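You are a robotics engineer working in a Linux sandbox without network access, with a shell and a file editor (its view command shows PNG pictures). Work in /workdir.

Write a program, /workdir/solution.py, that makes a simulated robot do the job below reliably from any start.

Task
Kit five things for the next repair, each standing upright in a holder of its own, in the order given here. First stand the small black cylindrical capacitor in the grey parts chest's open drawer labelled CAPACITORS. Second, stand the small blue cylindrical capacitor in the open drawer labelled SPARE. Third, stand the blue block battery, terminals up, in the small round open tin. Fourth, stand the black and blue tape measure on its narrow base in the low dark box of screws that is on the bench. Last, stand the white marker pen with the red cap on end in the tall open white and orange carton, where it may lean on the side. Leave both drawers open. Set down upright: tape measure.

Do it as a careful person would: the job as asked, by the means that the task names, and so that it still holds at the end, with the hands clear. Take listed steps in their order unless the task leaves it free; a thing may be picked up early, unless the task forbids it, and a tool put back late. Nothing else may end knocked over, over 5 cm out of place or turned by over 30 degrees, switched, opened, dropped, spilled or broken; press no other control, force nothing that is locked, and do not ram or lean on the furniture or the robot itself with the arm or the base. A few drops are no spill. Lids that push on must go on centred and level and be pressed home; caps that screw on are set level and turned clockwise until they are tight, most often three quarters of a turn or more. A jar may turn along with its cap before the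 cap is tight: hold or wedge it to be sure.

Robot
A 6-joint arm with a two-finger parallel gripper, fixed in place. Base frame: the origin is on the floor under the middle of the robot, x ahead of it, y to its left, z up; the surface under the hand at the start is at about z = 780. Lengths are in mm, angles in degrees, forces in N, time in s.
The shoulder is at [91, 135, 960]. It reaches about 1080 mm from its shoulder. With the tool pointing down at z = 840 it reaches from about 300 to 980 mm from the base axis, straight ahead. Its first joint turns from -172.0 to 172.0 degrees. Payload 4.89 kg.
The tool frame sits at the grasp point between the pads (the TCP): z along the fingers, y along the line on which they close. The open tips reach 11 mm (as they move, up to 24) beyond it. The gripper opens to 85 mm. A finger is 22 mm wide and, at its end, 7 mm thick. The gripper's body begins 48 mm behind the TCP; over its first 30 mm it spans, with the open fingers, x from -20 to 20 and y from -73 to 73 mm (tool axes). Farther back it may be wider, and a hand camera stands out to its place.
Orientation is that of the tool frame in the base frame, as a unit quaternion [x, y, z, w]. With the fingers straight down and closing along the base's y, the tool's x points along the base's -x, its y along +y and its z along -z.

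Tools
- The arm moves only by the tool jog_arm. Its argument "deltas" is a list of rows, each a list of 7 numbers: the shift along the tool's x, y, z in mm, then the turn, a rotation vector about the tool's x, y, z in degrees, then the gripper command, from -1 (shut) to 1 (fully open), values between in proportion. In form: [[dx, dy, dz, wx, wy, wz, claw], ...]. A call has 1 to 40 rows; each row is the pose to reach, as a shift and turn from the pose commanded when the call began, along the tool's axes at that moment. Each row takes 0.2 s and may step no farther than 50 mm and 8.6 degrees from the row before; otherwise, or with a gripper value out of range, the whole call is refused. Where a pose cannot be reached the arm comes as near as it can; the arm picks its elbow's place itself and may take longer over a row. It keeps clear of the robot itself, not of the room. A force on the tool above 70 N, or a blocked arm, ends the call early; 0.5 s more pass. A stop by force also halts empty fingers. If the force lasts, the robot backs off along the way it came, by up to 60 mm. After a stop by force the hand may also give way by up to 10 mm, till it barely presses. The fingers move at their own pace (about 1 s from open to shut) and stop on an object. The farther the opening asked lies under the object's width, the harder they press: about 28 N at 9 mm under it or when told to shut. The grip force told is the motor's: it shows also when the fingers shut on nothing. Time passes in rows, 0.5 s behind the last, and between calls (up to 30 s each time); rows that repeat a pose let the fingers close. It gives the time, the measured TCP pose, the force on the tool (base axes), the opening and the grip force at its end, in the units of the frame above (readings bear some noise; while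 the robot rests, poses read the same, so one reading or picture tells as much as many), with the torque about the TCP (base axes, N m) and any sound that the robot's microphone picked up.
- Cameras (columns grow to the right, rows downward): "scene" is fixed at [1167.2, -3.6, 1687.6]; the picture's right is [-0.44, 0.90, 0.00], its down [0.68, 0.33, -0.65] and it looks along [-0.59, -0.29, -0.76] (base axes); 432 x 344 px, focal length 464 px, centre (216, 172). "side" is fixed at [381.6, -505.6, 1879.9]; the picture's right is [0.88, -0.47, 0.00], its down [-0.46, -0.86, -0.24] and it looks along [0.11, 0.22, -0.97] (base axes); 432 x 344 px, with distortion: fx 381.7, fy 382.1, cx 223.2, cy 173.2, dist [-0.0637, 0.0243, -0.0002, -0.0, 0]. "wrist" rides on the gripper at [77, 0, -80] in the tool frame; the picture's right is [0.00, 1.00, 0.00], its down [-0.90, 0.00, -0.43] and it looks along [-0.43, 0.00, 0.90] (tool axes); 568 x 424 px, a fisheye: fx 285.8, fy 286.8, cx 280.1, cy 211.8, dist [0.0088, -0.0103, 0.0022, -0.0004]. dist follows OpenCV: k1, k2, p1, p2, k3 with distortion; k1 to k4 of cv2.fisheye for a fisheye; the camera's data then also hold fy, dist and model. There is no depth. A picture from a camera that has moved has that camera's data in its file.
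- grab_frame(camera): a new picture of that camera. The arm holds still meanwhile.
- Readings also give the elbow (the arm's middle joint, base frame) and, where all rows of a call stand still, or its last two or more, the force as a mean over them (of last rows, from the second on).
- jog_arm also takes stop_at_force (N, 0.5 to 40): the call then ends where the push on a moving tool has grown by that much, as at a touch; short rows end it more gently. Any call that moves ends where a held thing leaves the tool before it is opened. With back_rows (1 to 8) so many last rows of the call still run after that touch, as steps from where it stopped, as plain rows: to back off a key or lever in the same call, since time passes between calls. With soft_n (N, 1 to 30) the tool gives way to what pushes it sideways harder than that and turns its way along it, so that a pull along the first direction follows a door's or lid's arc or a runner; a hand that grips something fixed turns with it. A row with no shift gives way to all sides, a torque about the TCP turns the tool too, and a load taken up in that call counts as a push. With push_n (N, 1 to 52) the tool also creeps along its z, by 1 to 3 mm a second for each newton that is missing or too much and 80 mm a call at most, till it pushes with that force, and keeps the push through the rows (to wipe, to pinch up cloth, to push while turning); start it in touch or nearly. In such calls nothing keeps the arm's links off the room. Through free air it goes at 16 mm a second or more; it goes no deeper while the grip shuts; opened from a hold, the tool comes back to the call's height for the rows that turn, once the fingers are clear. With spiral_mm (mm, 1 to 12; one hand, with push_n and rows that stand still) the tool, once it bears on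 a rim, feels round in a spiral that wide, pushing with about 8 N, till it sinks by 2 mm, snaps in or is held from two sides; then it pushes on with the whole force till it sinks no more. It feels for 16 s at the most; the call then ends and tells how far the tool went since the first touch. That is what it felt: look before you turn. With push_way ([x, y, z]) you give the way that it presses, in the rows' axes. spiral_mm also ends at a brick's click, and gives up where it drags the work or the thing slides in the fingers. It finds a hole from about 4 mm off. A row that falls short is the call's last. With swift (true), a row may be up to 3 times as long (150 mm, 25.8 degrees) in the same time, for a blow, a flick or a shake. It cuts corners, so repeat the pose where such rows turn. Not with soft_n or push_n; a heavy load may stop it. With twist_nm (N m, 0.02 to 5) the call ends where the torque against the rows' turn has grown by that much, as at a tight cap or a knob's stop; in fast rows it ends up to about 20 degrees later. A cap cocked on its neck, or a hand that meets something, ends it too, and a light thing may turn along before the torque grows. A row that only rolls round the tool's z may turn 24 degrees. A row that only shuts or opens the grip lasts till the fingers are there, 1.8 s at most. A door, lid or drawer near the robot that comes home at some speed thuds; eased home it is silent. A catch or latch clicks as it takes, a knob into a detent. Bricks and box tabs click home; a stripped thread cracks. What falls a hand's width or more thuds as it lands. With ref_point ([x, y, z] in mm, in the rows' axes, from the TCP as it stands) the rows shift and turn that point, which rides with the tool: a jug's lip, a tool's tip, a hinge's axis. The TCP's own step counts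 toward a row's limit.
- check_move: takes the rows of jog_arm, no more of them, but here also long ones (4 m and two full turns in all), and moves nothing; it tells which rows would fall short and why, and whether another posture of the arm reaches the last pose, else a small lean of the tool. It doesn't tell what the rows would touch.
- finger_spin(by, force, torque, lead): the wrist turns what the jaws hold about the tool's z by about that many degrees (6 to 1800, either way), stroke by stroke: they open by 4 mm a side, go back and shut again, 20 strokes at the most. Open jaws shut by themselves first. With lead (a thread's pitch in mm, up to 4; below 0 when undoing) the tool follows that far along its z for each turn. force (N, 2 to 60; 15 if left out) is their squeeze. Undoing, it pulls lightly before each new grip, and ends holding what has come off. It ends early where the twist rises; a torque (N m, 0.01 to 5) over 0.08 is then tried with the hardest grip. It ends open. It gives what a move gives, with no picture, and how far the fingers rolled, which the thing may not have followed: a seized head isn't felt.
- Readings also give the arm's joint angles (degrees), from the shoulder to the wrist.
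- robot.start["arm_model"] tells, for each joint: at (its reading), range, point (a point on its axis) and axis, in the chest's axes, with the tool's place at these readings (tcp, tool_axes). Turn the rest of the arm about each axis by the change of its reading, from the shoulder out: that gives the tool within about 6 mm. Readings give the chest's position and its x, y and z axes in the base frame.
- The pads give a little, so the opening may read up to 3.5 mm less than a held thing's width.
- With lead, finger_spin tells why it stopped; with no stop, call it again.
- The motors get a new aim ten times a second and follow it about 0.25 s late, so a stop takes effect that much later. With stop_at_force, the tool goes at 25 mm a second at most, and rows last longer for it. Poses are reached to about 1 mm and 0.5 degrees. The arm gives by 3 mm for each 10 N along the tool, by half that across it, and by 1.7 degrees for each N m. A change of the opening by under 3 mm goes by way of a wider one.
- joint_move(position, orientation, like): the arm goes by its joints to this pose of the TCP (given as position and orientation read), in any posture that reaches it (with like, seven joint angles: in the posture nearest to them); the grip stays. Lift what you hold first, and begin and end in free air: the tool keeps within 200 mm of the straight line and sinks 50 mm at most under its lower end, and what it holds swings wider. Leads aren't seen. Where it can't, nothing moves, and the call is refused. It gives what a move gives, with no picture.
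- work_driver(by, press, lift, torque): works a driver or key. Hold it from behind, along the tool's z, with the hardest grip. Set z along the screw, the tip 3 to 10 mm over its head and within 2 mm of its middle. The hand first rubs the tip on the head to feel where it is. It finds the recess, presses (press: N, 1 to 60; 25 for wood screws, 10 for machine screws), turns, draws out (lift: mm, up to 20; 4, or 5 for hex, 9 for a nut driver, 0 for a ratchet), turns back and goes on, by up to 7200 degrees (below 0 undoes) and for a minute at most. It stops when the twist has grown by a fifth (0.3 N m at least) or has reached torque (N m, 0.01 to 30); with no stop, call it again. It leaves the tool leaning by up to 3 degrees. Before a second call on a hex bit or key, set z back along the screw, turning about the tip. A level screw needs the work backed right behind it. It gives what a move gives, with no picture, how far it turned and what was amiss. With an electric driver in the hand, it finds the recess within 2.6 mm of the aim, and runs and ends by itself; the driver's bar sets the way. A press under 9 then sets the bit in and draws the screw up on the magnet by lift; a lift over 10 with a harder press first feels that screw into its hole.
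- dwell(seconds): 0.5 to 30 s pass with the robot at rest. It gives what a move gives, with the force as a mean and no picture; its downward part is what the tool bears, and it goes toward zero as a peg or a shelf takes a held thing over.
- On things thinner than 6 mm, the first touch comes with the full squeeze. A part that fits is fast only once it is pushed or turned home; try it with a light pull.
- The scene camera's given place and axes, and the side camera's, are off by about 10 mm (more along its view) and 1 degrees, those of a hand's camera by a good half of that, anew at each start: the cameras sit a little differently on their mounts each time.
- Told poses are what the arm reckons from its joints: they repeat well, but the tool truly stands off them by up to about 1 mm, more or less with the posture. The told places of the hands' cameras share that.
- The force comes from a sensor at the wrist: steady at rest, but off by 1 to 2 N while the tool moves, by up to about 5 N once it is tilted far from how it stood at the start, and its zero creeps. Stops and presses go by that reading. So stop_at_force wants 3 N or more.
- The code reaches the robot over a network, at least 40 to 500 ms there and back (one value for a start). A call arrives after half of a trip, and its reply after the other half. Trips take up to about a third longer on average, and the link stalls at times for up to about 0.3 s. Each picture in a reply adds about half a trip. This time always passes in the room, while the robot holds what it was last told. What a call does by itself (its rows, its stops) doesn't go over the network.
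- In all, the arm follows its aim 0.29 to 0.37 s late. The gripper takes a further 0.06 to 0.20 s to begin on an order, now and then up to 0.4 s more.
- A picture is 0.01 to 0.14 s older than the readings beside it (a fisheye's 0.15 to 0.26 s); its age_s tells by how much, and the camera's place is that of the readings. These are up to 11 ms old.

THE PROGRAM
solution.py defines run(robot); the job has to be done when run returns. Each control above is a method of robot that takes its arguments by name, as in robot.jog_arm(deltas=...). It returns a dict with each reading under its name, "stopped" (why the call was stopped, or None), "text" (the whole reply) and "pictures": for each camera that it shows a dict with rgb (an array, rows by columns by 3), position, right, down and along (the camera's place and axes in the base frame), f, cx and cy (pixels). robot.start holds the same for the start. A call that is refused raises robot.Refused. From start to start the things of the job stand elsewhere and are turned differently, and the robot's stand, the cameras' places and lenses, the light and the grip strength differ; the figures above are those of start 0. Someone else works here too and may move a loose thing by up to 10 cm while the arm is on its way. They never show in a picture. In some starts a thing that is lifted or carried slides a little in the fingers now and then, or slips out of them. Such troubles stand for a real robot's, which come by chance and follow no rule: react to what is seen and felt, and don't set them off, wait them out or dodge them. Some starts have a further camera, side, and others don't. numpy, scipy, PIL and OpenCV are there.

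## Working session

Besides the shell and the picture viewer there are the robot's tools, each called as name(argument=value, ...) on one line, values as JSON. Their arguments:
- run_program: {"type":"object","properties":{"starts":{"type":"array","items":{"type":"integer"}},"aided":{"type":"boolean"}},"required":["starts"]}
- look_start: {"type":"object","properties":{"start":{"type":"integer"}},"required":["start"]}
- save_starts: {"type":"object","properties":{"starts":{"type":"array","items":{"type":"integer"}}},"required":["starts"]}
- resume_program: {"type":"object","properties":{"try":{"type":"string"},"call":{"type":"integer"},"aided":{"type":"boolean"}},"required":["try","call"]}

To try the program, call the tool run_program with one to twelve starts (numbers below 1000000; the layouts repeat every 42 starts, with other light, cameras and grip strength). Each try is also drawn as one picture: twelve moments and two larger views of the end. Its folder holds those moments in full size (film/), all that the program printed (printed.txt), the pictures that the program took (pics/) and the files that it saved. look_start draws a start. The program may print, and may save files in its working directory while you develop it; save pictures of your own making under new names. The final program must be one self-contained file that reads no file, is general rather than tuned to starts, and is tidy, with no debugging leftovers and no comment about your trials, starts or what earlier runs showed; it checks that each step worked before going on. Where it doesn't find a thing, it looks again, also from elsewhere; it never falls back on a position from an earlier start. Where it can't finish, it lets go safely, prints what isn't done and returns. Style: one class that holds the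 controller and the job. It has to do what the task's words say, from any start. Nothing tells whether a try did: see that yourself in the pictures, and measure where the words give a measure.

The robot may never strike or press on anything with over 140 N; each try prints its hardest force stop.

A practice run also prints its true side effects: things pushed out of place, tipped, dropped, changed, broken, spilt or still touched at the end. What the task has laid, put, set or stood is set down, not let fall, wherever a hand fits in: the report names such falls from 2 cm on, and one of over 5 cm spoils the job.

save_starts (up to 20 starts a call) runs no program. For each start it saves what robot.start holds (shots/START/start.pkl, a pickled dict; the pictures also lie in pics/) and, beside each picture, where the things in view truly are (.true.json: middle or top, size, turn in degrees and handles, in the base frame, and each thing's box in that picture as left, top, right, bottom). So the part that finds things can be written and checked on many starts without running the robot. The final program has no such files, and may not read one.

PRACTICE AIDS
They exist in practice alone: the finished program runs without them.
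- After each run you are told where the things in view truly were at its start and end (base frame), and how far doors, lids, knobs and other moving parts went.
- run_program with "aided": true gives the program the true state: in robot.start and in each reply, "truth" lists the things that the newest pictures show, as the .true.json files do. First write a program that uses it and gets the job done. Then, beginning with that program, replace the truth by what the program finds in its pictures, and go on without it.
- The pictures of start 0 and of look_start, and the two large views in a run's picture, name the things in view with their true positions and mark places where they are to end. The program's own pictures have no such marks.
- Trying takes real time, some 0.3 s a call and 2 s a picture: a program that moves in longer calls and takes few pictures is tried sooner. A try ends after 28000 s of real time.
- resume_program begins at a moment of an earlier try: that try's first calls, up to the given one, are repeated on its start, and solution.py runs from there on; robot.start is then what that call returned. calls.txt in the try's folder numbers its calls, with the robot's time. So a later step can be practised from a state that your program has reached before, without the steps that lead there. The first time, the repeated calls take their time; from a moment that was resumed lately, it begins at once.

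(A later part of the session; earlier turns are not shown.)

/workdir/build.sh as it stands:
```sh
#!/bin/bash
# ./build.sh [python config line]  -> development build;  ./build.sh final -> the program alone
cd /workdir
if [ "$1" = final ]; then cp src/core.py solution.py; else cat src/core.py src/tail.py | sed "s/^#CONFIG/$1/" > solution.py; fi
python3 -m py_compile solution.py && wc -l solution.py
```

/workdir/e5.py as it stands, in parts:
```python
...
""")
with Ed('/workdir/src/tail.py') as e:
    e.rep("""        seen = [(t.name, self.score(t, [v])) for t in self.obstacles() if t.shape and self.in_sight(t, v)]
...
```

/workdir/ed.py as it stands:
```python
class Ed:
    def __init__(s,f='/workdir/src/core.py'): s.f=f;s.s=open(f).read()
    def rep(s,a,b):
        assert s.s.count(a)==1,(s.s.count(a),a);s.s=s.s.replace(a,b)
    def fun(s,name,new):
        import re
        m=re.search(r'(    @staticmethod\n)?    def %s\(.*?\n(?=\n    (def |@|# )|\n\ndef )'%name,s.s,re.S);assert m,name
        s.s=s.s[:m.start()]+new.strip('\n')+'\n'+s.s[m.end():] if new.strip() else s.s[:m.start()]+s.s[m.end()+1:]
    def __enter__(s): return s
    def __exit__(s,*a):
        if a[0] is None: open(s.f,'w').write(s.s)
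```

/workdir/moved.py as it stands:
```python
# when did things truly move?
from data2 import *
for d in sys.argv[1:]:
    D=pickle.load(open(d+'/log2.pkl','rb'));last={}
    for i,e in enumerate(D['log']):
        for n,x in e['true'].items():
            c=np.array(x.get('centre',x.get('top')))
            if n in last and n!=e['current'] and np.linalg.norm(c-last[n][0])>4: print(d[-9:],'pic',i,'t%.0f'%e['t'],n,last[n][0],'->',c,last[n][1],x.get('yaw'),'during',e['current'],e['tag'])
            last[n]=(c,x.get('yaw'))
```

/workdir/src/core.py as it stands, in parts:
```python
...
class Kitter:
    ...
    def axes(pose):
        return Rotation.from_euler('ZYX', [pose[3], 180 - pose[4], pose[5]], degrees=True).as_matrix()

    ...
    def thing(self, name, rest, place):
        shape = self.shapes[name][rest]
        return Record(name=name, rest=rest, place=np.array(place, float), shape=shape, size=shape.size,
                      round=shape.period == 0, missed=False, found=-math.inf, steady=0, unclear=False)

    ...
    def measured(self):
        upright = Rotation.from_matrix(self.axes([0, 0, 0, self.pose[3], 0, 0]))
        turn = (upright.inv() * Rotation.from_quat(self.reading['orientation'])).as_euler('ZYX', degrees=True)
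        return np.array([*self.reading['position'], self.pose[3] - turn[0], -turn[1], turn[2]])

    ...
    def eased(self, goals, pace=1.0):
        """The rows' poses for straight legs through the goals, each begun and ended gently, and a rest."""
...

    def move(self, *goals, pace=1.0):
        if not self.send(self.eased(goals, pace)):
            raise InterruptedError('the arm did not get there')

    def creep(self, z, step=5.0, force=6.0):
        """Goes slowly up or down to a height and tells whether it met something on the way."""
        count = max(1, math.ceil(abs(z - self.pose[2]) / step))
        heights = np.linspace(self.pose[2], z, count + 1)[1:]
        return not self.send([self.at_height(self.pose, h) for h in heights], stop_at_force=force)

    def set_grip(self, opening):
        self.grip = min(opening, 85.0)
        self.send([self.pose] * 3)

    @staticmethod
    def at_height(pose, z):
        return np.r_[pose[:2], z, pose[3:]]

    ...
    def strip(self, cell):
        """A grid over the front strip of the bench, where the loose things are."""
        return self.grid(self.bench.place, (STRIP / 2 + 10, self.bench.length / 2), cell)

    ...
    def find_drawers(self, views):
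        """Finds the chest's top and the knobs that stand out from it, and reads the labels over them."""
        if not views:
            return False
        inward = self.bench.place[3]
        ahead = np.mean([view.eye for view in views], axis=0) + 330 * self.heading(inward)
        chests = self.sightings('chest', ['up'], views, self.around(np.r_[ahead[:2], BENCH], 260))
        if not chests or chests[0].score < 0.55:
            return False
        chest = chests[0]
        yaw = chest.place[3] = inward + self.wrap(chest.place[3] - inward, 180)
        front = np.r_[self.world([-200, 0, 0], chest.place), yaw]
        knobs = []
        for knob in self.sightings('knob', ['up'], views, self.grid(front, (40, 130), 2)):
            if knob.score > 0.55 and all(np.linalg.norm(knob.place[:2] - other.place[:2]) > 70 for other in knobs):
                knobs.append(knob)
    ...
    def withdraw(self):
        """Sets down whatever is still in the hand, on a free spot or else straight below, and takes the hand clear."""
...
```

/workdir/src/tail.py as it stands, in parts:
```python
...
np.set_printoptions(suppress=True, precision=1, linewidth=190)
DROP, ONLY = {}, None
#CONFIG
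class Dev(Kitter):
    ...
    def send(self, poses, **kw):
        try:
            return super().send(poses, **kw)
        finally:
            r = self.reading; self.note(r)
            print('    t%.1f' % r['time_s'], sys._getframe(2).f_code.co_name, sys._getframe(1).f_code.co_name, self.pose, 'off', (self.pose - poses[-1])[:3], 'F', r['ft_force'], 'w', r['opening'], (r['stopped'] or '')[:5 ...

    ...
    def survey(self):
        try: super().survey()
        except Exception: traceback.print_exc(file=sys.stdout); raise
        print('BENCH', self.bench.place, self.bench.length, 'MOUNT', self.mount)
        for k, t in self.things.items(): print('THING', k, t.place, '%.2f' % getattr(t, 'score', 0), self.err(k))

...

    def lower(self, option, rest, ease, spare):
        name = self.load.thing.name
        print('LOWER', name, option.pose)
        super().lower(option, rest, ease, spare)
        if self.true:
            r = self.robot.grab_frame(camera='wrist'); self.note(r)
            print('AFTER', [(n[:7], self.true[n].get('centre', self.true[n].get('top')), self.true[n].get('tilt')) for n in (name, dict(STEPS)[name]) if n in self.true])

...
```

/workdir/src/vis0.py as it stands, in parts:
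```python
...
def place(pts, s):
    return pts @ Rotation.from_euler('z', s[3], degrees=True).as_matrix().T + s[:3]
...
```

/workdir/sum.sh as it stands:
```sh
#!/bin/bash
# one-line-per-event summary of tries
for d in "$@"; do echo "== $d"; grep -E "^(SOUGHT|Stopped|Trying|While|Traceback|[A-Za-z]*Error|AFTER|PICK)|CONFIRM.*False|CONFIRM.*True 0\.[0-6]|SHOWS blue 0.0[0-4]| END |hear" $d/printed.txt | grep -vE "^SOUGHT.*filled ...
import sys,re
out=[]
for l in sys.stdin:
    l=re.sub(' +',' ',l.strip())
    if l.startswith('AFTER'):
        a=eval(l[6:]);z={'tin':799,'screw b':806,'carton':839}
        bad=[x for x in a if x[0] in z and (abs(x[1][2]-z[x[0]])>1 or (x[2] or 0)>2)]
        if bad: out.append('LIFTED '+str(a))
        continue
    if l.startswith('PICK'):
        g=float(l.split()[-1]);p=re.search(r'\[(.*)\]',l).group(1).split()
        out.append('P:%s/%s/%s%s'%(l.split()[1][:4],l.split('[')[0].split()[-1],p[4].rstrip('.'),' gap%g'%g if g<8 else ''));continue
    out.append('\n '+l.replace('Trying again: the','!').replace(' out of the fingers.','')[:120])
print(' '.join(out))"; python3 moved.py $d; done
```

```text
truly, parts that move: air heat knob turns from 0 (shut) to 270 (open) degrees: 0 at the start, 0 to 0 on the way, 0 at the end; air flow knob turns from 0 (shut) to 270 (open) degrees: 135 at the start, 135 to 135 on the way, 135 at the end; iron heat knob turns from 0 (shut) to 270 (open) degrees: 0 at the start, 0 to 0 on the way, 0 at the end; air switch turns from -12 (shut) to 12 (open) degrees: -12 at the start, -12 to -12 on the way, -12 at the end; alcohol spray bottle trigger turns from 0 (shut) to 20 (open) degrees: -0 at the start, -0 to -0 on the way, -0 at the end; right bench drawer slides from 0 (shut) to 300 (open) mm: 0 at the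 start, 0 to 0 on the way, 0 at the end; capacitors drawer slides from 0 (shut) to 105 (open) mm: 105 at the start, 105 to 105 on the way, 105 at the end; spare drawer slides from 0 (shut) to 105 (open) mm: 105 at the start, 104.9 to 105 on the way, 104.9 at the end





















































































































































































































































































































































































































































































































































































































































































































































































































































































































































































































































































































































































































































































































































































































































































































































































































































































































































































































































































































































































































































































































































































































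












































































































































































































































































































































































.

start 36: the program ran to its end; ended at 371 s after 168 calls; force stops 0; side effects: none; picture: runs/020_start36/film.png
truly, at the start (base frame, mm): capacitor middle [607.0, -134.0, 798.0], turned 124.0 degrees; capacitors drawer top [764.0, -537.0, 900.0], turned -135.0 degrees; capacitor middle [368.0, -293.0, 798.0], turned -94.0 degrees; spare drawer top [629.0, -672.0, 900.0], turned -135.0 degrees; block battery middle [507.0, -98.0, 804.0], turned 169.0 degrees; small tin middle [424.0, -161.0, 799.0], turned -18.0 degrees; tape measure middle [702.0, -205.0, 813.0], turned 3.0 degrees; box of wood screws middle [544.0, -383.0, 806.0], turned -157.0 degrees; marker pen middle [876.0, 183.0, 789.0], turned -81.0 degrees; light bulb box middle [479.0, -258.0, 839.0], turned -118.0 degrees; wooden stand middle [1882.0, 661.0, 415.0], turned -76.0 degrees
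truly, at the end (base frame, mm): capacitor middle [759.0, -532.0, 919.0], turned 121.0 degrees; capacitors drawer top [764.0, -537.0, 900.0], turned -135.0 degrees; capacitor middle [623.0, -667.0, 919.0], turned -91.0 degrees; spare drawer top [629.0, -672.0, 900.0], turned -135.0 degrees; block battery middle [424.0, -160.0, 806.0], turned 164.0 degrees; small tin middle [424.0, -160.0, 799.0], turned -18.0 degrees; tape measure middle [544.0, -383.0, 816.0], turned 24.0 degrees; box of wood screws middle [544.0, -383.0, 806.0], turned -157.0 degrees; marker pen middle [476.0, -260.0, 850.0], turned 74.0 degrees; light bulb box middle [479.0, -258.0, 839.0], turned -118.0 degrees; wooden stand middle [1882.0, 661.0, 415.0], turned -76.0 degrees
truly, parts that move: air heat knob turns from 0 (shut) to 270 (open) degrees: 0 at the start, 0 to 0 on the way, 0 at the end; air flow knob turns from 0 (shut) to 270 (open) degrees: 135 at the start, 135 to 135 on the way, 135 at the end; iron heat knob turns from 0 (shut) to 270 (open) degrees: 0 at the start, 0 to 0 on the way, 0 at the end; alcohol spray bottle trigger turns from 0 (shut) to 20 (open) degrees: -0 at the start, -0 to -0 on the way, -0 at the end; right bench drawer slides from 0 (shut) to 300 (open) mm: 0 at the start, 0 to 0 on the way, 0 at the end; capacitors drawer slides from 0 (shut) to 105 (open) mm: 105 at the start, 105 to 105 on the way, 105 at the end; spare drawer slides from 0 (shut) to 105 (open) mm: 105 at the start, 105 to 105 on the way, 105 at the end; cells drawer slides from 0 (shut) to 105 (open) mm: 0 at the start, 0 to 0 on the way, 0 at the end































































































































































































































































































































































































































































































































































































































































































































































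


































































































































































































































































































































































































































































































































































































































































































































































































































































































































































































































































































































































































































































































































































































































































































































































































































































































































































































































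.

start 37: the program ran to its end; ended at 323 s after 151 calls; force stops 0; side effects: none; picture: runs/020_start37/film.png
truly, at the start (base frame, mm): capacitor middle [522.0, -140.0, 798.0], turned 29.0 degrees; capacitors drawer top [729.0, -572.0, 900.0], turned -135.0 degrees; capacitor middle [451.0, -462.0, 798.0], turned 142.0 degrees; spare drawer top [594.0, -707.0, 900.0], turned -135.0 degrees; block battery middle [559.0, -123.0, 804.0], turned -87.0 degrees; small tin middle [456.0, -382.0, 799.0], turned 163.0 degrees; tape measure middle [644.0, -55.0, 813.0], turned 134.0 degrees; box of wood screws middle [530.0, -310.0, 806.0], turned -35.0 degrees; marker pen middle [675.0, -168.0, 789.0], turned 43.0 degrees; light bulb box middle [844.0, -54.0, 839.0], turned 80.0 degrees; wooden stand middle [1846.0, 626.0, 415.0], turned -76.0 degrees
truly, at the end (base frame, mm): capacitor middle [722.0, -568.0, 919.0], turned -10.0 degrees; capacitors drawer top [729.0, -572.0, 900.0], turned -135.0 degrees; capacitor middle [588.0, -702.0, 919.0], turned 144.0 degrees; spare drawer top [594.0, -707.0, 900.0], turned -135.0 degrees; block battery middle [454.0, -383.0, 806.0], turned -86.0 degrees; small tin middle [455.0, -383.0, 799.0], turned 163.0 degrees; tape measure middle [528.0, -311.0, 816.0], turned 144.0 degrees; box of wood screws middle [530.0, -310.0, 806.0], turned -35.0 degrees; marker pen middle [847.0, -54.0, 850.0], turned -103.0 degrees; light bulb box middle [844.0, -54.0, 839.0], turned 80.0 degrees; wooden stand middle [1846.0, 626.0, 415.0], turned -76.0 degrees
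truly, parts that move: air heat knob turns from 0 (shut) to 270 (open) degrees: 0 at the start, 0 to 0 on the way, 0 at the end; air flow knob turns from 0 (shut) to 270 (open) degrees: 135 at the start, 135 to 135 on the way, 135 at the end; iron heat knob turns from 0 (shut) to 270 (open) degrees: 0 at the start, 0 to 0 on the way, 0 at the end; alcohol spray bottle trigger turns from 0 (shut) to 20 (open) degrees: -0 at the start, -0 to -0 on the way, -0 at the end; capacitors drawer slides from 0 (shut) to 105 (open) mm: 105 at the start, 104.9 to 105 on the way, 104.9 at the end; spare drawer slides from 0 (shut) to 105 (open) mm: 105 at the start, 105 to 105 on the way, 105 at the end; cells drawer slides from 0 (shut) to 105 (open) mm: 0 at the start, 0 to 0 on the way, 0 at the end; resistors drawer slides from 0 (shut) to 105 (open) mm: 0 at the start, 0 to 0 on the way, 0 at the end





















































































































































































































































































































































































































































































































































































































































































































































































































































































































































































































































































































































































































































































































































































































































































































































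












































































































































































































































































































































































































































































































































































































































































































































































































































































































































































































































.

start 38: the program ran to its end; ended at 476 s after 216 calls; force stops 0; side effects: none; picture: runs/020_start38/film.png
truly, at the start (base frame, mm): capacitor middle [402.0, -421.0, 798.0], turned 37.0 degrees; capacitors drawer top [729.0, -572.0, 900.0], turned -135.0 degrees; capacitor middle [444.0, -314.0, 798.0], turned 165.0 degrees; spare drawer top [594.0, -707.0, 900.0], turned -135.0 degrees; block battery middle [298.0, -341.0, 804.0], turned 27.0 degrees; small tin middle [503.0, -237.0, 799.0], turned -20.0 degrees; tape measure middle [720.0, -9.0, 813.0], turned -31.0 degrees; box of wood screws middle [501.0, -105.0, 806.0], turned 135.0 degrees; marker pen middle [632.0, 62.0, 789.0], turned -139.0 degrees; light bulb box middle [595.0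, -201.0, 839.0], turned -177.0 degrees; wooden stand middle [1846.0, 626.0, 415.0], turned -76.0 degrees
truly, at the end (base frame, mm): capacitor middle [724.0, -566.0, 919.0], turned 36.0 degrees; capacitors drawer top [729.0, -572.0, 900.0], turned -135.0 degrees; capacitor middle [588.0, -702.0, 919.0], turned 165.0 degrees; spare drawer top [594.0, -707.0, 900.0], turned -135.0 degrees; block battery middle [503.0, -237.0, 806.0], turned 55.0 degrees; small tin middle [502.0, -237.0, 799.0], turned -19.0 degrees; tape measure middle [501.0, -105.0, 816.0], turned -44.0 degrees; box of wood screws middle [501.0, -105.0, 806.0], turned 135.0 degrees; marker pen middle [591.0, -198.0, 850.0], turned -1.0 degrees; light bulb box middle [595.0, -201.0, 839.0], turned -177.0 degrees; wooden stand middle [1846.0, 626.0, 415.0], turned -76.0 degrees
truly, parts that move: air heat knob turns from 0 (shut) to 270 (open) degrees: 0 at the start, 0 to 0 on the way, 0 at the end; air flow knob turns from 0 (shut) to 270 (open) degrees: 135 at the start, 135 to 135 on the way, 135 at the end; iron heat knob turns from 0 (shut) to 270 (open) degrees: 0 at the start, 0 to 0 on the way, 0 at the end; air switch turns from -12 (shut) to 12 (open) degrees: -12 at the start, -12 to -12 on the way, -12 at the end; alcohol spray bottle trigger turns from 0 (shut) to 20 (open) degrees: -0 at the start, -0 to -0 on the way, -0 at the end; right bench drawer slides from 0 (shut) to 300 (open) mm: 0 at the start, 0 to 0 on the way, 0 at the end; capacitors drawer slides from 0 (shut) to 105 (open) mm: 105 at the start, 104.9 to 105 on the way, 104.9 at the end; spare drawer slides from 0 (shut) to 105 (open) mm: 105 at the start, 104.9 to 105 on the way, 104.9 at the end




































































































































































































































































































































































































































































































































































































































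





























































































































































































































































































































































































































































































































































































































































































































































































































































































































































































































































































































































































































































































































































































































































































































































































































































































































































































































































































































































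.

start 64: the program ran to its end; ended at 440 s after 184 calls; force stops 0; side effects: none; picture: runs/020_start64/film.png
truly, at the start (base frame, mm): capacitor middle [438.0, -149.0, 798.0], turned -35.0 degrees; capacitors drawer top [729.0, -573.0, 900.0], turned -135.0 degrees; capacitor middle [401.0, -371.0, 798.0], turned -162.0 degrees; spare drawer top [594.0, -707.0, 900.0], turned -135.0 degrees; block battery middle [594.0, -358.0, 804.0], turned 125.0 degrees; small tin middle [482.0, -474.0, 799.0], turned 36.0 degrees; tape measure middle [687.0, -239.0, 813.0], turned 10.0 degrees; box of wood screws middle [472.0, -281.0, 806.0], turned -107.0 degrees; marker pen middle [747.0, 50.0, 789.0], turned -27.0 degrees; light bulb box middle [849.0, -56.0, 839.0], turned -7.0 degrees; wooden stand middle [1846.0, 626.0, 415.0], turned -76.0 degrees; paint brush middle [460.0, -594.0, 787.0], turned -47.0 degrees
truly, at the end (base frame, mm): capacitor middle [723.0, -567.0, 919.0], turned -33.0 degrees; capacitors drawer top [729.0, -573.0, 900.0], turned -135.0 degrees; capacitor middle [588.0, -702.0, 919.0], turned -121.0 degrees; spare drawer top [594.0, -707.0, 900.0], turned -135.0 degrees; block battery middle [482.0, -475.0, 806.0], turned 124.0 degrees; small tin middle [482.0, -475.0, 799.0], turned 35.0 degrees; tape measure middle [472.0, -281.0, 816.0], turned 72.0 degrees; box of wood screws middle [472.0, -281.0, 806.0], turned -107.0 degrees; marker pen middle [849.0, -56.0, 850.0], turned 152.0 degrees; light bulb box middle [849.0, -56.0, 839.0], turned -7.0 degrees; wooden stand middle [1846.0, 626.0, 415.0], turned -76.0 degrees; paint brush middle [460.0, -594.0, 787.0], turned -47.0 degrees
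truly, parts that move: air heat knob turns from 0 (shut) to 270 (open) degrees: 0 at the start, 0 to 0 on the way, 0 at the end; air flow knob turns from 0 (shut) to 270 (open) degrees: 135 at the start, 135 to 135 on the way, 135 at the end; iron heat knob turns from 0 (shut) to 270 (open) degrees: 0 at the start, 0 to 0 on the way, 0 at the end; air switch turns from -12 (shut) to 12 (open) degrees: -12 at the start, -12 to -12 on the way, -12 at the end; alcohol spray bottle trigger turns from 0 (shut) to 20 (open) degrees: -0 at the start, -0 to -0 on the way, -0 at the end; right bench drawer slides from 0 (shut) to 300 (open) mm: 0 at the start, 0 to 0 on the way, 0 at the end; capacitors drawer slides from 0 (shut) to 105 (open) mm: 105 at the start, 104.9 to 105 on the way, 104.9 at the end; spare drawer slides from 0 (shut) to 105 (open) mm: 105 at the start, 105 to 105 on the way, 105 at the end








































































































































































































































































































































































































































































































































































































































































































































































































































































































































































































































































































































































































































































































































































































































































































































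

























































































































































































































































































































































































































































































































































































































































































































































































































































































































































































































































.

start 70: the program ran to its end; ended at 368 s after 169 calls; force stops 0; side effects: none; picture: runs/020_start70/film.png
truly, at the start (base frame, mm): capacitor middle [301.0, -361.0, 798.0], turned -110.0 degrees; capacitors drawer top [729.0, -572.0, 900.0], turned -135.0 degrees; capacitor middle [346.0, -320.0, 798.0], turned 130.0 degrees; spare drawer top [594.0, -707.0, 900.0], turned -135.0 degrees; block battery middle [397.0, -378.0, 804.0], turned -41.0 degrees; small tin middle [508.0, -431.0, 799.0], turned 129.0 degrees; tape measure middle [575.0, -289.0, 813.0], turned 179.0 degrees; box of wood screws middle [487.0, -138.0, 806.0], turned -117.0 degrees; marker pen middle [792.0, -66.0, 789.0], turned 44.0 degrees; light bulb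 box middle [570.0, -58.0, 839.0], turned -123.0 degrees; wooden stand middle [1846.0, 626.0, 415.0], turned -76.0 degrees
truly, at the end (base frame, mm): capacitor middle [723.0, -568.0, 919.0], turned -140.0 degrees; capacitors drawer top [729.0, -572.0, 900.0], turned -135.0 degrees; capacitor middle [587.0, -702.0, 919.0], turned 113.0 degrees; spare drawer top [594.0, -707.0, 900.0], turned -135.0 degrees; block battery middle [508.0, -431.0, 806.0], turned -35.0 degrees; small tin middle [508.0, -431.0, 799.0], turned 129.0 degrees; tape measure middle [486.0, -139.0, 816.0], turned -118.0 degrees; box of wood screws middle [487.0, -139.0, 806.0], turned -117.0 degrees; marker pen middle [569.0, -58.0, 850.0], turned -126.0 degrees; light bulb box middle [570.0, -58.0, 839.0], turned -123.0 degrees; wooden stand middle [1846.0, 626.0, 415.0], turned -76.0 degrees
truly, parts that move: air heat knob turns from 0 (shut) to 270 (open) degrees: 0 at the start, 0 to 0 on the way, 0 at the end; air flow knob turns from 0 (shut) to 270 (open) degrees: 135 at the start, 135 to 135 on the way, 135 at the end; iron heat knob turns from 0 (shut) to 270 (open) degrees: 0 at the start, 0 to 0 on the way, 0 at the end; air switch turns from -12 (shut) to 12 (open) degrees: -12 at the start, -12 to -12 on the way, -12 at the end; alcohol spray bottle trigger turns from 0 (shut) to 20 (open) degrees: -0 at the start, -0 to -0 on the way, -0 at the end; right bench drawer slides from 0 (shut) to 300 (open) mm: 0 at the start, 0 to 0 on the way, 0 at the end; capacitors drawer slides from 0 (shut) to 105 (open) mm: 105 at the start, 105 to 105 on the way, 105 at the end; spare drawer slides from 0 (shut) to 105 (open) mm: 105 at the start, 105 to 105 on the way, 105 at the end






















































































































































































































































































































































































































































































































































































































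











































































































































































































































































































































































































































































































































































































































































































































































































































































































































































































































































































































































































































































































































































































































































































































































































































































































































































































































































































































































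.

start 42: the program ran to its end; ended at 325 s after 152 calls; force stops 0; side effects: none; picture: runs/020_start42/film.png
truly, at the start (base frame, mm): capacitor middle [433.0, -210.0, 798.0], turned -118.0 degrees; capacitors drawer top [764.0, -537.0, 900.0], turned -135.0 degrees; capacitor middle [461.0, -192.0, 798.0], turned 45.0 degrees; spare drawer top [629.0, -672.0, 900.0], turned -135.0 degrees; block battery middle [452.0, -317.0, 804.0], turned -149.0 degrees; small tin middle [356.0, -383.0, 799.0], turned -104.0 degrees; tape measure middle [584.0, -124.0, 813.0], turned -118.0 degrees; box of wood screws middle [593.0, -310.0, 806.0], turned -38.0 degrees; marker pen middle [676.0, 26.0, 789.0], turned 108.0 degrees; light bulb box middle [665.0, -179.0, 839.0], turned 69.0 degrees; wooden stand middle [1882.0, 661.0, 415.0], turned -76.0 degrees
truly, at the end (base frame, mm): capacitor middle [759.0, -530.0, 919.0], turned -179.0 degrees; capacitors drawer top [764.0, -537.0, 900.0], turned -135.0 degrees; capacitor middle [625.0, -666.0, 919.0], turned 46.0 degrees; spare drawer top [629.0, -672.0, 900.0], turned -135.0 degrees; block battery middle [356.0, -381.0, 806.0], turned -145.0 degrees; small tin middle [356.0, -382.0, 799.0], turned -103.0 degrees; tape measure middle [595.0, -309.0, 816.0], turned -38.0 degrees; box of wood screws middle [594.0, -310.0, 806.0], turned -38.0 degrees; marker pen middle [669.0, -180.0, 850.0], turned 73.0 degrees; light bulb box middle [665.0, -179.0, 839.0], turned 69.0 degrees; wooden stand middle [1882.0, 661.0, 415.0], turned -76.0 degrees
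truly, parts that move: air heat knob turns from 0 (shut) to 270 (open) degrees: 0 at the start, 0 to 0 on the way, 0 at the end; air flow knob turns from 0 (shut) to 270 (open) degrees: 135 at the start, 135 to 135 on the way, 135 at the end; iron heat knob turns from 0 (shut) to 270 (open) degrees: 0 at the start, 0 to 0 on the way, 0 at the end; alcohol spray bottle trigger turns from 0 (shut) to 20 (open) degrees: -0 at the start, -0 to -0 on the way, -0 at the end; right bench drawer slides from 0 (shut) to 300 (open) mm: 0 at the start, 0 to 0 on the way, 0 at the end; capacitors drawer slides from 0 (shut) to 105 (open) mm: 105 at the start, 104.9 to 105 on the way, 104.9 at the end; spare drawer slides from 0 (shut) to 105 (open) mm: 105 at the start, 105 to 105 on the way, 105 at the end; cells drawer slides from 0 (shut) to 105 (open) mm: 0 at the start, 0 to 0 on the way, 0 at the end



















































































































































































































































































































































































































































































































































































































































































































































































































































































































































































































































































































































































































































































































































































































































































































































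














































































































































































































































































































































































































































































































































































































































































































































































































































































































































































































































.

start 53: the program ran to its end; ended at 357 s after 158 calls; force stops 0; side effects: none; picture: runs/020_start53/film.png
truly, at the start (base frame, mm): capacitor middle [382.0, -170.0, 798.0], turned 118.0 degrees; capacitors drawer top [693.0, -537.0, 900.0], turned -135.0 degrees; capacitor middle [397.0, -108.0, 798.0], turned 91.0 degrees; spare drawer top [559.0, -672.0, 900.0], turned -135.0 degrees; block battery middle [508.0, -216.0, 804.0], turned -47.0 degrees; small tin middle [252.0, -282.0, 799.0], turned 92.0 degrees; tape measure middle [583.0, 56.0, 813.0], turned -157.0 degrees; box of wood screws middle [586.0, -184.0, 806.0], turned 131.0 degrees; marker pen middle [761.0, 103.0, 789.0], turned 28.0 degrees; light bulb box middle [682.0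, -144.0, 839.0], turned 132.0 degrees; wooden stand middle [1811.0, 661.0, 415.0], turned -76.0 degrees
truly, at the end (base frame, mm): capacitor middle [689.0, -531.0, 919.0], turned 120.0 degrees; capacitors drawer top [693.0, -537.0, 900.0], turned -135.0 degrees; capacitor middle [554.0, -666.0, 919.0], turned 93.0 degrees; spare drawer top [559.0, -672.0, 900.0], turned -135.0 degrees; block battery middle [253.0, -283.0, 806.0], turned -46.0 degrees; small tin middle [253.0, -282.0, 799.0], turned 92.0 degrees; tape measure middle [586.0, -184.0, 816.0], turned 133.0 degrees; box of wood screws middle [586.0, -184.0, 806.0], turned 131.0 degrees; marker pen middle [682.0, -147.0, 850.0], turned -141.0 degrees; light bulb box middle [682.0, -144.0, 839.0], turned 132.0 degrees; wooden stand middle [1811.0, 661.0, 415.0], turned -76.0 degrees
truly, parts that move: air heat knob turns from 0 (shut) to 270 (open) degrees: 0 at the start, 0 to 0 on the way, 0 at the end; air flow knob turns from 0 (shut) to 270 (open) degrees: 135 at the start, 135 to 135 on the way, 135 at the end; iron heat knob turns from 0 (shut) to 270 (open) degrees: 0 at the start, 0 to 0 on the way, 0 at the end; iron switch turns from -12 (shut) to 12 (open) degrees: -12 at the start, -12 to -12 on the way, -12 at the end; air switch turns from -12 (shut) to 12 (open) degrees: -12 at the start, -12 to -12 on the way, -12 at the end; alcohol spray bottle trigger turns from 0 (shut) to 20 (open) degrees: -0 at the start, -0 to -0 on the way, -0 at the end; right bench drawer slides from 0 (shut) to 300 (open) mm: 0 at the start, 0 to 0 on the way, 0 at the end; capacitors drawer slides from 0 (shut) to 105 (open) mm: 105 at the start, 104.9 to 105 on the way, 104.9 at the end




































































































































































































































































































































































































































































































































































































































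





























































































































































































































































































































































































































































































































































































































































































































































































































































































































































































































































































































































































































































































































































































































































































































































































































































































































































































































































































































































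.

start 55: the program ran to its end; ended at 331 s after 150 calls; force stops 0; side effects: none; picture: runs/020_start55/film.png
truly, at the start (base frame, mm): capacitor middle [458.0, -451.0, 798.0], turned 40.0 degrees; capacitors drawer top [764.0, -608.0, 900.0], turned -135.0 degrees; capacitor middle [436.0, -583.0, 798.0], turned 13.0 degrees; spare drawer top [629.0, -743.0, 900.0], turned -135.0 degrees; block battery middle [450.0, -255.0, 804.0], turned 141.0 degrees; small tin middle [360.0, -440.0, 799.0], turned -106.0 degrees; tape measure middle [625.0, -79.0, 813.0], turned 176.0 degrees; box of wood screws middle [633.0, -288.0, 806.0], turned 132.0 degrees; marker pen middle [827.0, 122.0, 789.0], turned 53.0 degrees; light bulb box middle [863.0, -90.0, 839.0], turned 104.0 degrees
truly, at the end (base frame, mm): capacitor middle [759.0, -603.0, 919.0], turned 40.0 degrees; capacitors drawer top [764.0, -608.0, 900.0], turned -135.0 degrees; capacitor middle [624.0, -736.0, 919.0], turned 14.0 degrees; spare drawer top [629.0, -743.0, 900.0], turned -135.0 degrees; block battery middle [360.0, -440.0, 806.0], turned 145.0 degrees; small tin middle [360.0, -440.0, 799.0], turned -106.0 degrees; tape measure middle [633.0, -287.0, 816.0], turned 131.0 degrees; box of wood screws middle [633.0, -288.0, 806.0], turned 132.0 degrees; marker pen middle [867.0, -88.0, 850.0], turned -82.0 degrees; light bulb box middle [863.0, -90.0, 839.0], turned 104.0 degrees
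truly, parts that move: air heat knob turns from 0 (shut) to 270 (open) degrees: 0 at the start, 0 to 0 on the way, 0 at the end; air flow knob turns from 0 (shut) to 270 (open) degrees: 135 at the start, 135 to 135 on the way, 135 at the end; iron heat knob turns from 0 (shut) to 270 (open) degrees: 0 at the start, 0 to 0 on the way, 0 at the end; alcohol spray bottle trigger turns from 0 (shut) to 20 (open) degrees: -0 at the start, -0 to -0 on the way, -0 at the end; right bench drawer slides from 0 (shut) to 300 (open) mm: 0 at the start, 0 to 0 on the way, 0 at the end; capacitors drawer slides from 0 (shut) to 105 (open) mm: 105 at the start, 104.9 to 105 on the way, 104.9 at the end; spare drawer slides from 0 (shut) to 105 (open) mm: 105 at the start, 104.9 to 105 on the way, 104.9 at the end; cells drawer slides from 0 (shut) to 105 (open) mm: 0 at the start, 0 to 0 on the way, 0 at the end















































































































































































































































































































































































































































































































































































































































































































































































































































































































































































































































































































































































































































































































































































































































































































































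


















































































































































































































































































































































































































































































































































































































































































































































































































































































































































































































































.

start 61: the program ran to its end; ended at 336 s after 151 calls; force stops 0; side effects: none; picture: runs/020_start61/film.png
truly, at the start (base frame, mm): capacitor middle [510.0, -310.0, 798.0], turned -2.0 degrees; capacitors drawer top [693.0, -537.0, 900.0], turned -135.0 degrees; capacitor middle [363.0, -170.0, 798.0], turned 132.0 degrees; spare drawer top [559.0, -672.0, 900.0], turned -135.0 degrees; block battery middle [570.0, -189.0, 804.0], turned -157.0 degrees; small tin middle [221.0, -336.0, 799.0], turned -124.0 degrees; tape measure middle [589.0, 2.0, 813.0], turned -83.0 degrees; box of wood screws middle [428.0, -238.0, 806.0], turned 84.0 degrees; marker pen middle [723.0, 29.0, 789.0], turned 77.0 degrees; light bulb box middle [646.0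, -112.0, 839.0], turned -7.0 degrees; wooden stand middle [1811.0, 661.0, 415.0], turned -76.0 degrees; charging plug middle [616.0, -401.0, 784.0], turned 150.0 degrees
truly, at the end (base frame, mm): capacitor middle [687.0, -532.0, 919.0], turned -1.0 degrees; capacitors drawer top [693.0, -537.0, 900.0], turned -135.0 degrees; capacitor middle [553.0, -667.0, 919.0], turned 133.0 degrees; spare drawer top [559.0, -672.0, 900.0], turned -135.0 degrees; block battery middle [220.0, -337.0, 806.0], turned -156.0 degrees; small tin middle [221.0, -336.0, 799.0], turned -124.0 degrees; tape measure middle [428.0, -237.0, 816.0], turned -96.0 degrees; box of wood screws middle [428.0, -238.0, 806.0], turned 84.0 degrees; marker pen middle [647.0, -113.0, 850.0], turned 88.0 degrees; light bulb box middle [646.0, -112.0, 839.0], turned -7.0 degrees; wooden stand middle [1811.0, 661.0, 415.0], turned -76.0 degrees; charging plug middle [616.0, -401.0, 784.0], turned 150.0 degrees
truly, parts that move: air heat knob turns from 0 (shut) to 270 (open) degrees: 0 at the start, 0 to 0 on the way, 0 at the end; air flow knob turns from 0 (shut) to 270 (open) degrees: 135 at the start, 135 to 135 on the way, 135 at the end; iron heat knob turns from 0 (shut) to 270 (open) degrees: 0 at the start, 0 to 0 on the way, 0 at the end; air switch turns from -12 (shut) to 12 (open) degrees: -12 at the start, -12 to -12 on the way, -12 at the end; alcohol spray bottle trigger turns from 0 (shut) to 20 (open) degrees: -0 at the start, -0 to -0 on the way, -0 at the end; right bench drawer slides from 0 (shut) to 300 (open) mm: 0 at the start, 0 to 0 on the way, 0 at the end; capacitors drawer slides from 0 (shut) to 105 (open) mm: 105 at the start, 104.9 to 105 on the way, 104.9 at the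 end; spare drawer slides from 0 (shut) to 105 (open) mm: 105 at the start, 105 to 105 on the way, 105 at the end














































































































































































































































































































































































































































































































































































































































































































































































































































































































































































































































































































































































































































































































































































































































































































































































































































































































































































































































































































































































































































































































































































































































































































































































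



















































































































































































































.
```

```bash
cd /workdir; ./sum.sh runs/020_* 2>&1 | cut -c1-200; grep -h "^TRUE" runs/020_*/printed.txt | grep -o "'name': '[a-z ]*'\|'tilt': [0-9]*" | paste - - | sort | uniq -c; for d in runs/019_* runs/020_*; do echo -n "$(grep -E 'SEE chest' $d/printed.txt | head -1 | awk -F'|' '{print $1}' | awk '{print $NF}') $(grep WORD $d/printed.txt | awk '{print $NF}' | sort -n | xargs) $(grep -E 'SEE knob' $d/printed.txt | head -1 | awk -F'|' '{print $1; print $2}' | awk '{print $NF}' | xargs) ; "; done
```

```text
== runs/020_start31
P:blac/up/0 P:blue/up/0 P:batt/up/0 P:tape/up/0 P:mark/side/-45
== runs/020_start34
P:blac/up/0 P:blue/up/0 P:batt/up/0 gap2.4 P:tape/up/0 P:mark/side/-45
== runs/020_start35
P:blac/up/5 P:blue/up/5 P:batt/up/0 P:tape/up/0 gap5.2 
 ! tape measure slipped 
 SOUGHT tape measure up [ 558.1 -180.6 780. 68.9] 0.97 ERR [0.1 0.4] -2.1 tilt 1 [558.0, -181.0, 813.0] P:tape/up/0 
 ! tape measure slipped 
 SOUGHT tape measure up [ 559.6 -180.9 780. 58.3] 0.98 ERR [0.6 1.1] -1.7 tilt 1 [559.0, -182.0, 813.0] P:tape/up/0 P:mark/side/0 
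 CONFIRM marker False 0.86 by [0. 0. 0.] ERR [ 1.4 -1. ] -0.9 tilt 0 
 ! marker is not where it was. 
 SOUGHT marker side [852.7 -29. 780. 136.7] 0.82 ERR [-0.3 0. ] -0.3 tilt 0 [853.0, -29.0, 789.0] P:mark/side/0 P:mark/side/-45
== runs/020_start36
P:blac/up/5 P:blue/up/5 P:batt/up/0 P:tape/up/0 P:mark/side/-45 
 t285.3 carry move [ 652.8 -235.2 959.3 -81.5 -45.3 0.2] off [ 167.2 6.6 -106.6] F [-1.0, -3.2, 1.5] w 0.0 stopped in row 
 ! marker slipped 
 SOUGHT marker side [ 668. -131.4 780. 280.6] 0.93 ERR [ 0. -0.4] -0.4 tilt 18 [668.0, -131.0, 789.0] P:mark/side/-45
== runs/020_start37
P:blac/up/5 P:blue/up/5 P:batt/up/0 P:tape/up/0 P:mark/side/-38 gap2.9
== runs/020_start38
P:blac/up/5 P:blue/up/5 P:batt/up/0 
 ! battery slipped 
 SOUGHT battery up [ 296. -338.9 780. 23.3] 1.00 ERR [-0. 0.1] -1.7 tilt 0 [296.0, -339.0, 804.0] P:batt/up/0 
 ! battery slipped 
 END battery side 1 1.42 
 END battery side -1 0.90 
 SOUGHT battery side [ 306. -362. 780. 292.7] 0.97 ERR [-1. 2.] 89.7 tilt 90 [307.0, -364.0, 789.0] P:batt/side/-52 
 SOUGHT battery up [ 331.6 -423.7 780. 28.8] 0.97 ERR [-0.4 0.3] -1.2 tilt 0 [332.0, -424.0, 804.0] P:batt/up/0 P:tape/up/0 P:mark/side/-45
== runs/020_start42
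P:blac/up/5 P:blue/up/5 P:batt/up/0 P:tape/up/0 gap5.2 
 SHOWS blue 0.019 P:mark/side/-45
== runs/020_start53
P:blac/up/0 P:blue/up/0 P:batt/up/0 gap6.2 P:tape/up/0 P:mark/side/-45
== runs/020_start55
P:blac/up/15 P:blue/up/15 P:batt/up/0 P:tape/up/0 P:mark/side/-45
== runs/020_start61
P:blac/up/0 P:blue/up/0 P:batt/up/0 P:tape/up/0 P:mark/side/-45
== runs/020_start64
P:blac/up/5 P:blue/up/5 P:batt/up/0 
 ! battery slipped 
 SOUGHT battery up [ 483.4 -398.2 780. -53.8] 0.98 ERR [ 0.4 -1.2] 1.2 tilt 0 [483.0, -397.0, 804.0] P:batt/up/0 P:tape/up/0 P:mark/side/-45 
 CONFIRM marker False 0.00 by [0. 0. 0.] ERR [-47.9 -41.5] -1.2 tilt 72 
 ! marker is not where it was. 
 SOUGHT marker side [797.7 92.1 780. -25.8] 0.97 ERR [ 0.7 -0.9] 0.2 tilt 72 [797.0, 93.0, 790.0] P:mark/side/-45
== runs/020_start70
P:blac/up/5 P:blue/up/5 P:batt/up/0 
 ! battery slipped 
 SOUGHT battery up [ 395.6 -378.9 780. -44.6] 0.98 ERR [-0.4 0.1] -4.6 tilt 0 [396.0, -379.0, 804.0] P:batt/up/0 P:tape/up/0 P:mark/side/-45
     12 'name': 'block battery'	'tilt': 0
     24 'name': 'capacitor'	'tilt': 0
     12 'name': 'marker pen'	'tilt': 90
     12 'name': 'tape measure'	'tilt': 1
0.69 3.95 7.79 0.93 0.89 ; 0.81 4.15 8.93 0.91 0.82 ; 0.73 4.04 9.21 0.93 0.89 ; 0.74 4.19 8.78 0.92 0.89 ; 0.69 4.15 8.93 0.90 0.90 ; 0.68 4.21 6.70 0.90 0.85 ; 0.66 3.95 8.41 0.92 0.92 ; 0.76 4.05 8.99 0.92 0.89 ; 0.75 4.03 9.98 0.91 0.90 ; 0.75 3.99 9.06 0.90 0.84 ; 0.66 3.92 7.57 0.92 0.90 ; 0.72 4.11 7.85 0.93 0.90 ; 0.76 4.38 7.24 0.92 0.83 ; 0.71 4.14 7.11 0.90 0.88 ; 0.79 4.42 9.56 0.92 0.85 ; 0.66 4.28 7.92 0.92 0.88 ; 0.75 4.15 9.45 0.92 0.88 ; 0.70 4.12 8.79 0.91 0.89 ; 0.71 4.23 8.34 0.91 0.89 ; 0.74 4.29 8.97 0.94 0.84 ; 0.75 3.97 8.32 0.91 0.90 ; 0.71 3.90 6.59 0.92 0.91 ; 
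```

```bash
cd /workdir && cat > t25.py <<'E'
import glob,re,numpy as np
rows=[]
for f in sorted(glob.glob('runs/0*/printed.txt')):
    if int(f[5:8])<10: continue
    L=[l for l in open(f).read().split('\n') if l.strip()]
    t0=p0=None;last=None
    for l in L:
        m=re.match(r'\s+t([\d.]+) (\w+) (\w+) \[(.*?)\] off \[(.*?)\]',l)
        if m:
            t=float(m[1]);p=np.array(m[4].split(),float);off=np.array(m[5].split(),float)
            if m[2]=='pick' and m[3]=='set_grip': t0,p0=t,p
            last=(t,p,m[2],m[3],np.linalg.norm(off[:2]))
        if 'slipped out' in l and 'Trying' in l:
            rows.append((round(last[0]-t0,1),l.split('the ')[1].split(' slip')[0],f[5:-12],last[2],last[3],'moved %.0f'%np.linalg.norm(last[1][:2]-p0[:2]),'up %.0f'%(last[1][2]-p0[2]),'left %.0f'%last[4]))
for r in sorted(rows): print(*r)
E
python3 t25.py; cat > t26.py <<'E'
import glob,re,numpy as np,collections
R=collections.defaultdict(list)
for f in sorted(glob.glob('runs/0*/printed.txt')):
    if int(f[5:8])<16: continue
    L=[l for l in open(f).read().split('\n') if l.strip()]
    cur=[];h=None
    for l in L:
        if l.startswith('SOUGHT') and 'filled' in l: h=l.split()[1]
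        if 'SHOWS' in l: cur.append(float(l.split()[-1]))
        elif cur: R[h].append((round(np.mean(cur),3),f[5:-12],l[:4]));cur=[]
for h,v in R.items(): print(h,len(v),sorted(v)[:5],max(v))
E
python3 t26.py
```

```text
2.0 blue capacitor 016_start26 pick move moved 0 up 25 left 0
2.1 black capacitor 018_start7 pick move moved 0 up 25 left 0
2.2 battery 020_start38 pick move moved 0 up 25 left 0
2.3 battery 020_start38 pick move moved 0 up 25 left 0
2.3 tape measure 017_start16 pick move moved 0 up 26 left 0
2.4 battery 018_start25 pick move moved 0 up 25 left 0
2.4 battery 019_start24 pick move moved 0 up 25 left 0
2.4 marker 017_start3 pick move moved 1 up 25 left 1
2.5 blue capacitor 016_start26 pick move moved 0 up 24 left 0
2.5 marker 019_start29 pick move moved 0 up 24 left 0
4.1 battery 020_start70 carry move moved 18 up 76 left 110
4.3 blue capacitor 019_start25 carry move moved 2 up 129 left 561
4.4 marker 019_start33 carry move moved 33 up 88 left 215
4.4 tape measure 017_start14 carry move moved 36 up 65 left 146
4.4 tape measure 017_start3 carry move moved 43 up 65 left 188
4.5 battery 019_start25 carry move moved 6 up 131 left 377
4.6 marker 010_start0 carry move moved 0 up 168 left 126
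4.9 tape measure 020_start35 carry move moved 0 up 79 left 119
5.5 black capacitor 017_start17 carry move moved 142 up 64 left 341
5.5 blue capacitor 017_start10 carry move moved 143 up 50 left 361
5.6 battery 016_start1 carry move moved 142 up 64 left 76
5.7 marker 015_start26 carry move moved 19 up 154 left 255
5.9 battery 018_start25 carry move moved 158 up 151 left 235
5.9 marker 010_start0 carry move moved 153 up 139 left 244
6.5 battery 020_start64 carry move moved 151 up 70 left 13
6.5 black capacitor 017_start7 carry move moved 209 up 74 left 332
7.2 tape measure 020_start35 carry move moved 119 up 81 left 120
7.8 black capacitor 016_start3 carry move moved 227 up 95 left 217
8.1 black capacitor 017_start12 carry move moved 184 up 93 left 313
8.4 marker 020_start36 carry move moved 423 up 152 left 167
8.7 blue capacitor 018_start7 carry move moved 281 up 91 left 247
9.0 battery 018_start25 carry move moved 310 up 130 left 4
13.8 battery 018_start25 expect creep moved 310 up 116 left 0
tin 43 [(np.float64(0.0), '018_start25', 'Stop'), (np.float64(0.445), '017_start17', 'TRUE'), (np.float64(0.484), '016_start20', 'TRUE'), (np.float64(0.493), '020_start36', 'TRUE'), (np.float64(0.497), '020_start42', 'TRUE')] (np.float64(0.644), '017_start7', 'TRUE')
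screw 41 [(np.float64(0.107), '016_start20', 'TRUE'), (np.float64(0.109), '020_start36', 'TRUE'), (np.float64(0.11), '016_start2', 'TRUE'), (np.float64(0.111), '016_start5', 'TRUE'), (np.float64(0.114), '020_start42', 'TRUE')] (np.float64(0.159), '017_start16', 'TRUE')
carton 40 [(np.float64(0.124), '020_start36', 'TRUE'), (np.float64(0.125), '017_start16', 'TRUE'), (np.float64(0.128), '017_start12', 'TRUE'), (np.float64(0.13), '019_start18', 'TRUE'), (np.float64(0.131), '020_start31', 'TRUE')] (np.float64(0.363), '017_start14', 'TRUE')
```

```bash
cd /workdir && python3 - <<'E'
from ed import Ed
with Ed() as e:
    e.rep("chests[0].score < 0.55","chests[0].score < 0.45")
with Ed('/workdir/src/tail.py') as e:
    e.rep("DROP, ONLY = {}, None","DROP, ONLY, FUMBLE = {}, None, None")
    e.rep('''    def lower(self, option, rest, ease, spare):''','''    def move(self, *goals, pace=1.0):
        if not (FUMBLE and sys._getframe(1).f_code.co_name == 'carry' and sys._getframe(2).f_code.co_name == 'put_in') or self.load.thing.name in self.carries:
            return super().move(*goals, pace=pace)
        load = self.load; self.carries[load.thing.name] = 1
        poses = self.eased(goals, pace)
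        share = np.random.default_rng(int(self.home[0] * 10 + self.reading['time_s'] * 10)).uniform(*FUMBLE)
        n = max(int(share * (len(poses) - 2)), 2)
        poses = (poses + poses[-1:] * 3)[:n + 3]
        if len(poses) > 40: self.send(poses[:-30]); poses = poses[-30:]
        rows = self.rows(poses)
        for row in rows[-3:]: row[-1] = min((load.width + 12) / 42.5 - 1, 1)
        self.reading = self.robot.jog_arm(deltas=rows); self.pose = poses[-1].copy(); self.pose = self.measured()
        self.grip, self.load = load.width + 12, None
        load.thing.place[:2] = (self.pose[:3] + self.axes(self.pose) @ load.cloud.mean(0))[:2]
        raise InterruptedError('the %s FUMBLED at %.2f, %s, %.0f from goal' % (load.thing.name, share, self.pose[:3].round(), np.linalg.norm(self.pose[:2] - goals[-1][:2])))

    def lower(self, option, rest, ease, spare):''')
    e.rep('''        except Exception: traceback.print_exc(file=sys.stdout); raise
        print('TRUE\'''','''        except Exception as trouble:
            if not (FUMBLE and isinstance(trouble, RuntimeError)): traceback.print_exc(file=sys.stdout); raise
            print('Stopped (going on):', trouble, self.true.get(thing.name)); self.withdraw()
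        print('TRUE\'''')
E
./build.sh "FUMBLE = (0.25, 1.0)"
```

```text
1317 solution.py
```

run_program(starts=[100,101,102,103,104,105,106,107], aided=true)

```text
start 100: the program ran to its end; ended at 971 s after 431 calls; force stops 0; side effects: block battery tipped; block battery was dropped, not set down; capacitor was dropped, not set down; picture: runs/021_start100/film.png
truly, at the start (base frame, mm): capacitor middle [557.0, -71.0, 798.0], turned 38.0 degrees; capacitors drawer top [729.0, -502.0, 900.0], turned -135.0 degrees; capacitor middle [344.0, -180.0, 798.0], turned -57.0 degrees; spare drawer top [594.0, -637.0, 900.0], turned -135.0 degrees; block battery middle [422.0, -85.0, 804.0], turned -12.0 degrees; small tin middle [581.0, -310.0, 799.0], turned 65.0 degrees; tape measure middle [700.0, 32.0, 813.0], turned 137.0 degrees; box of wood screws middle [441.0, -325.0, 806.0], turned 167.0 degrees; marker pen middle [752.0, 164.0, 789.0], turned 73.0 degrees; light bulb box middle [488.0, -161.0, 839.0], turned -93.0 degrees; wooden stand middle [1846.0, 697.0, 415.0], turned -76.0 degrees
truly, at the end (base frame, mm): capacitor middle [721.0, -498.0, 919.0], turned 77.0 degrees; capacitors drawer top [729.0, -502.0, 900.0], turned -135.0 degrees; capacitor middle [588.0, -631.0, 919.0], turned -92.0 degrees; spare drawer top [594.0, -637.0, 900.0], turned -135.0 degrees; block battery middle [532.0, -338.0, 789.0], turned -50.0 degrees; small tin middle [583.0, -337.0, 799.0], turned 80.0 degrees; tape measure middle [441.0, -326.0, 816.0], turned 169.0 degrees; box of wood screws middle [441.0, -325.0, 806.0], turned 167.0 degrees; marker pen middle [488.0, -160.0, 850.0], turned 147.0 degrees; light bulb box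 middle [488.0, -161.0, 839.0], turned -93.0 degrees; wooden stand middle [1846.0, 697.0, 415.0], turned -76.0 degrees
truly, parts that move: air heat knob turns from 0 (shut) to 270 (open) degrees: 0 at the start, 0 to 0 on the way, 0 at the end; air flow knob turns from 0 (shut) to 270 (open) degrees: 135 at the start, 135 to 135 on the way, 135 at the end; iron heat knob turns from 0 (shut) to 270 (open) degrees: 0 at the start, 0 to 0 on the way, 0 at the end; alcohol spray bottle trigger turns from 0 (shut) to 20 (open) degrees: -0 at the start, -0 to -0 on the way, -0 at the end; capacitors drawer slides from 0 (shut) to 105 (open) mm: 105 at the start, 105 to 105 on the way, 105 at the end; spare drawer slides from 0 (shut) to 105 (open) mm: 105 at the start, 104.9 to 105 on the way, 104.9 at the end; cells drawer slides from 0 (shut) to 105 (open) mm: 0 at the start, 0 to 0 on the way, 0 at the end; resistors drawer slides from 0 (shut) to 105 (open) mm: 0 at the start, 0 to 0 on the way, 0 at the end






























































































































































































































































































































































































































































































































































































































































































































































































































































































































































































































































































































































































































































































































































































































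



































































































































































































































































































































































































































































































































































































































































































































































































































































































































































































































































































































































.

start 101: the program ran to its end; ended at 890 s after 375 calls; force stops 0; side effects: none; picture: runs/021_start101/film.png
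truly, at the start (base frame, mm): capacitor middle [443.0, -172.0, 798.0], turned -39.0 degrees; capacitors drawer top [764.0, -537.0, 900.0], turned -135.0 degrees; capacitor middle [476.0, -378.0, 798.0], turned -19.0 degrees; spare drawer top [629.0, -672.0, 900.0], turned -135.0 degrees; block battery middle [617.0, -133.0, 804.0], turned 173.0 degrees; small tin middle [551.0, -149.0, 799.0], turned -116.0 degrees; tape measure middle [726.0, 29.0, 813.0], turned -67.0 degrees; box of wood screws middle [615.0, -274.0, 806.0], turned -72.0 degrees; marker pen middle [838.0, 142.0, 789.0], turned -11.0 degrees; light bulb box middle [866.0, -40.0, 839.0], turned -54.0 degrees; wooden stand middle [1882.0, 661.0, 415.0], turned -76.0 degrees
truly, at the end (base frame, mm): capacitor middle [759.0, -532.0, 919.0], turned 30.0 degrees; capacitors drawer top [764.0, -537.0, 900.0], turned -135.0 degrees; capacitor middle [622.0, -668.0, 919.0], turned -5.0 degrees; spare drawer top [629.0, -672.0, 900.0], turned -135.0 degrees; block battery middle [550.0, -148.0, 806.0], turned 174.0 degrees; small tin middle [551.0, -149.0, 799.0], turned -117.0 degrees; tape measure middle [615.0, -273.0, 816.0], turned -71.0 degrees; box of wood screws middle [615.0, -274.0, 806.0], turned -72.0 degrees; marker pen middle [865.0, -42.0, 850.0], turned 17.0 degrees; light bulb box middle [866.0, -40.0, 839.0], turned -54.0 degrees; wooden stand middle [1882.0, 661.0, 415.0], turned -76.0 degrees
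truly, parts that move: air heat knob turns from 0 (shut) to 270 (open) degrees: 0 at the start, 0 to 0 on the way, 0 at the end; air flow knob turns from 0 (shut) to 270 (open) degrees: 135 at the start, 135 to 135 on the way, 135 at the end; iron heat knob turns from 0 (shut) to 270 (open) degrees: 0 at the start, 0 to 0 on the way, 0 at the end; alcohol spray bottle trigger turns from 0 (shut) to 20 (open) degrees: -0 at the start, -0 to -0 on the way, -0 at the end; right bench drawer slides from 0 (shut) to 300 (open) mm: 0 at the start, 0 to 0 on the way, 0 at the end; capacitors drawer slides from 0 (shut) to 105 (open) mm: 105 at the start, 105 to 105 on the way, 105 at the end; spare drawer slides from 0 (shut) to 105 (open) mm: 105 at the start, 104.9 to 105 on the way, 105 at the end; cells drawer slides from 0 (shut) to 105 (open) mm: 0 at the start, 0 to 0 on the way, 0 at the end





















































































































































































































































































































































































































































































































































































































































































































































































































































































































































































































































































































































































































































































































































































































































































































































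












































































































































































































































































































































































































































































































































































































































































































































































































































































































































































































































.

start 102: the program ran to its end; ended at 1159 s after 529 calls; force stops 0; side effects: none; picture: runs/021_start102/film.png
truly, at the start (base frame, mm): capacitor middle [314.0, -445.0, 798.0], turned 49.0 degrees; capacitors drawer top [729.0, -572.0, 900.0], turned -135.0 degrees; capacitor middle [352.0, -276.0, 798.0], turned -57.0 degrees; spare drawer top [594.0, -707.0, 900.0], turned -135.0 degrees; block battery middle [446.0, -131.0, 804.0], turned 12.0 degrees; small tin middle [388.0, -411.0, 799.0], turned -19.0 degrees; tape measure middle [608.0, -36.0, 813.0], turned 35.0 degrees; box of wood screws middle [552.0, -153.0, 806.0], turned 32.0 degrees; marker pen middle [733.0, 99.0, 789.0], turned 26.0 degrees; light bulb box middle [682.0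, -216.0, 839.0], turned 85.0 degrees; wooden stand middle [1846.0, 626.0, 415.0], turned -76.0 degrees; paint brush middle [445.0, -579.0, 787.0], turned -47.0 degrees
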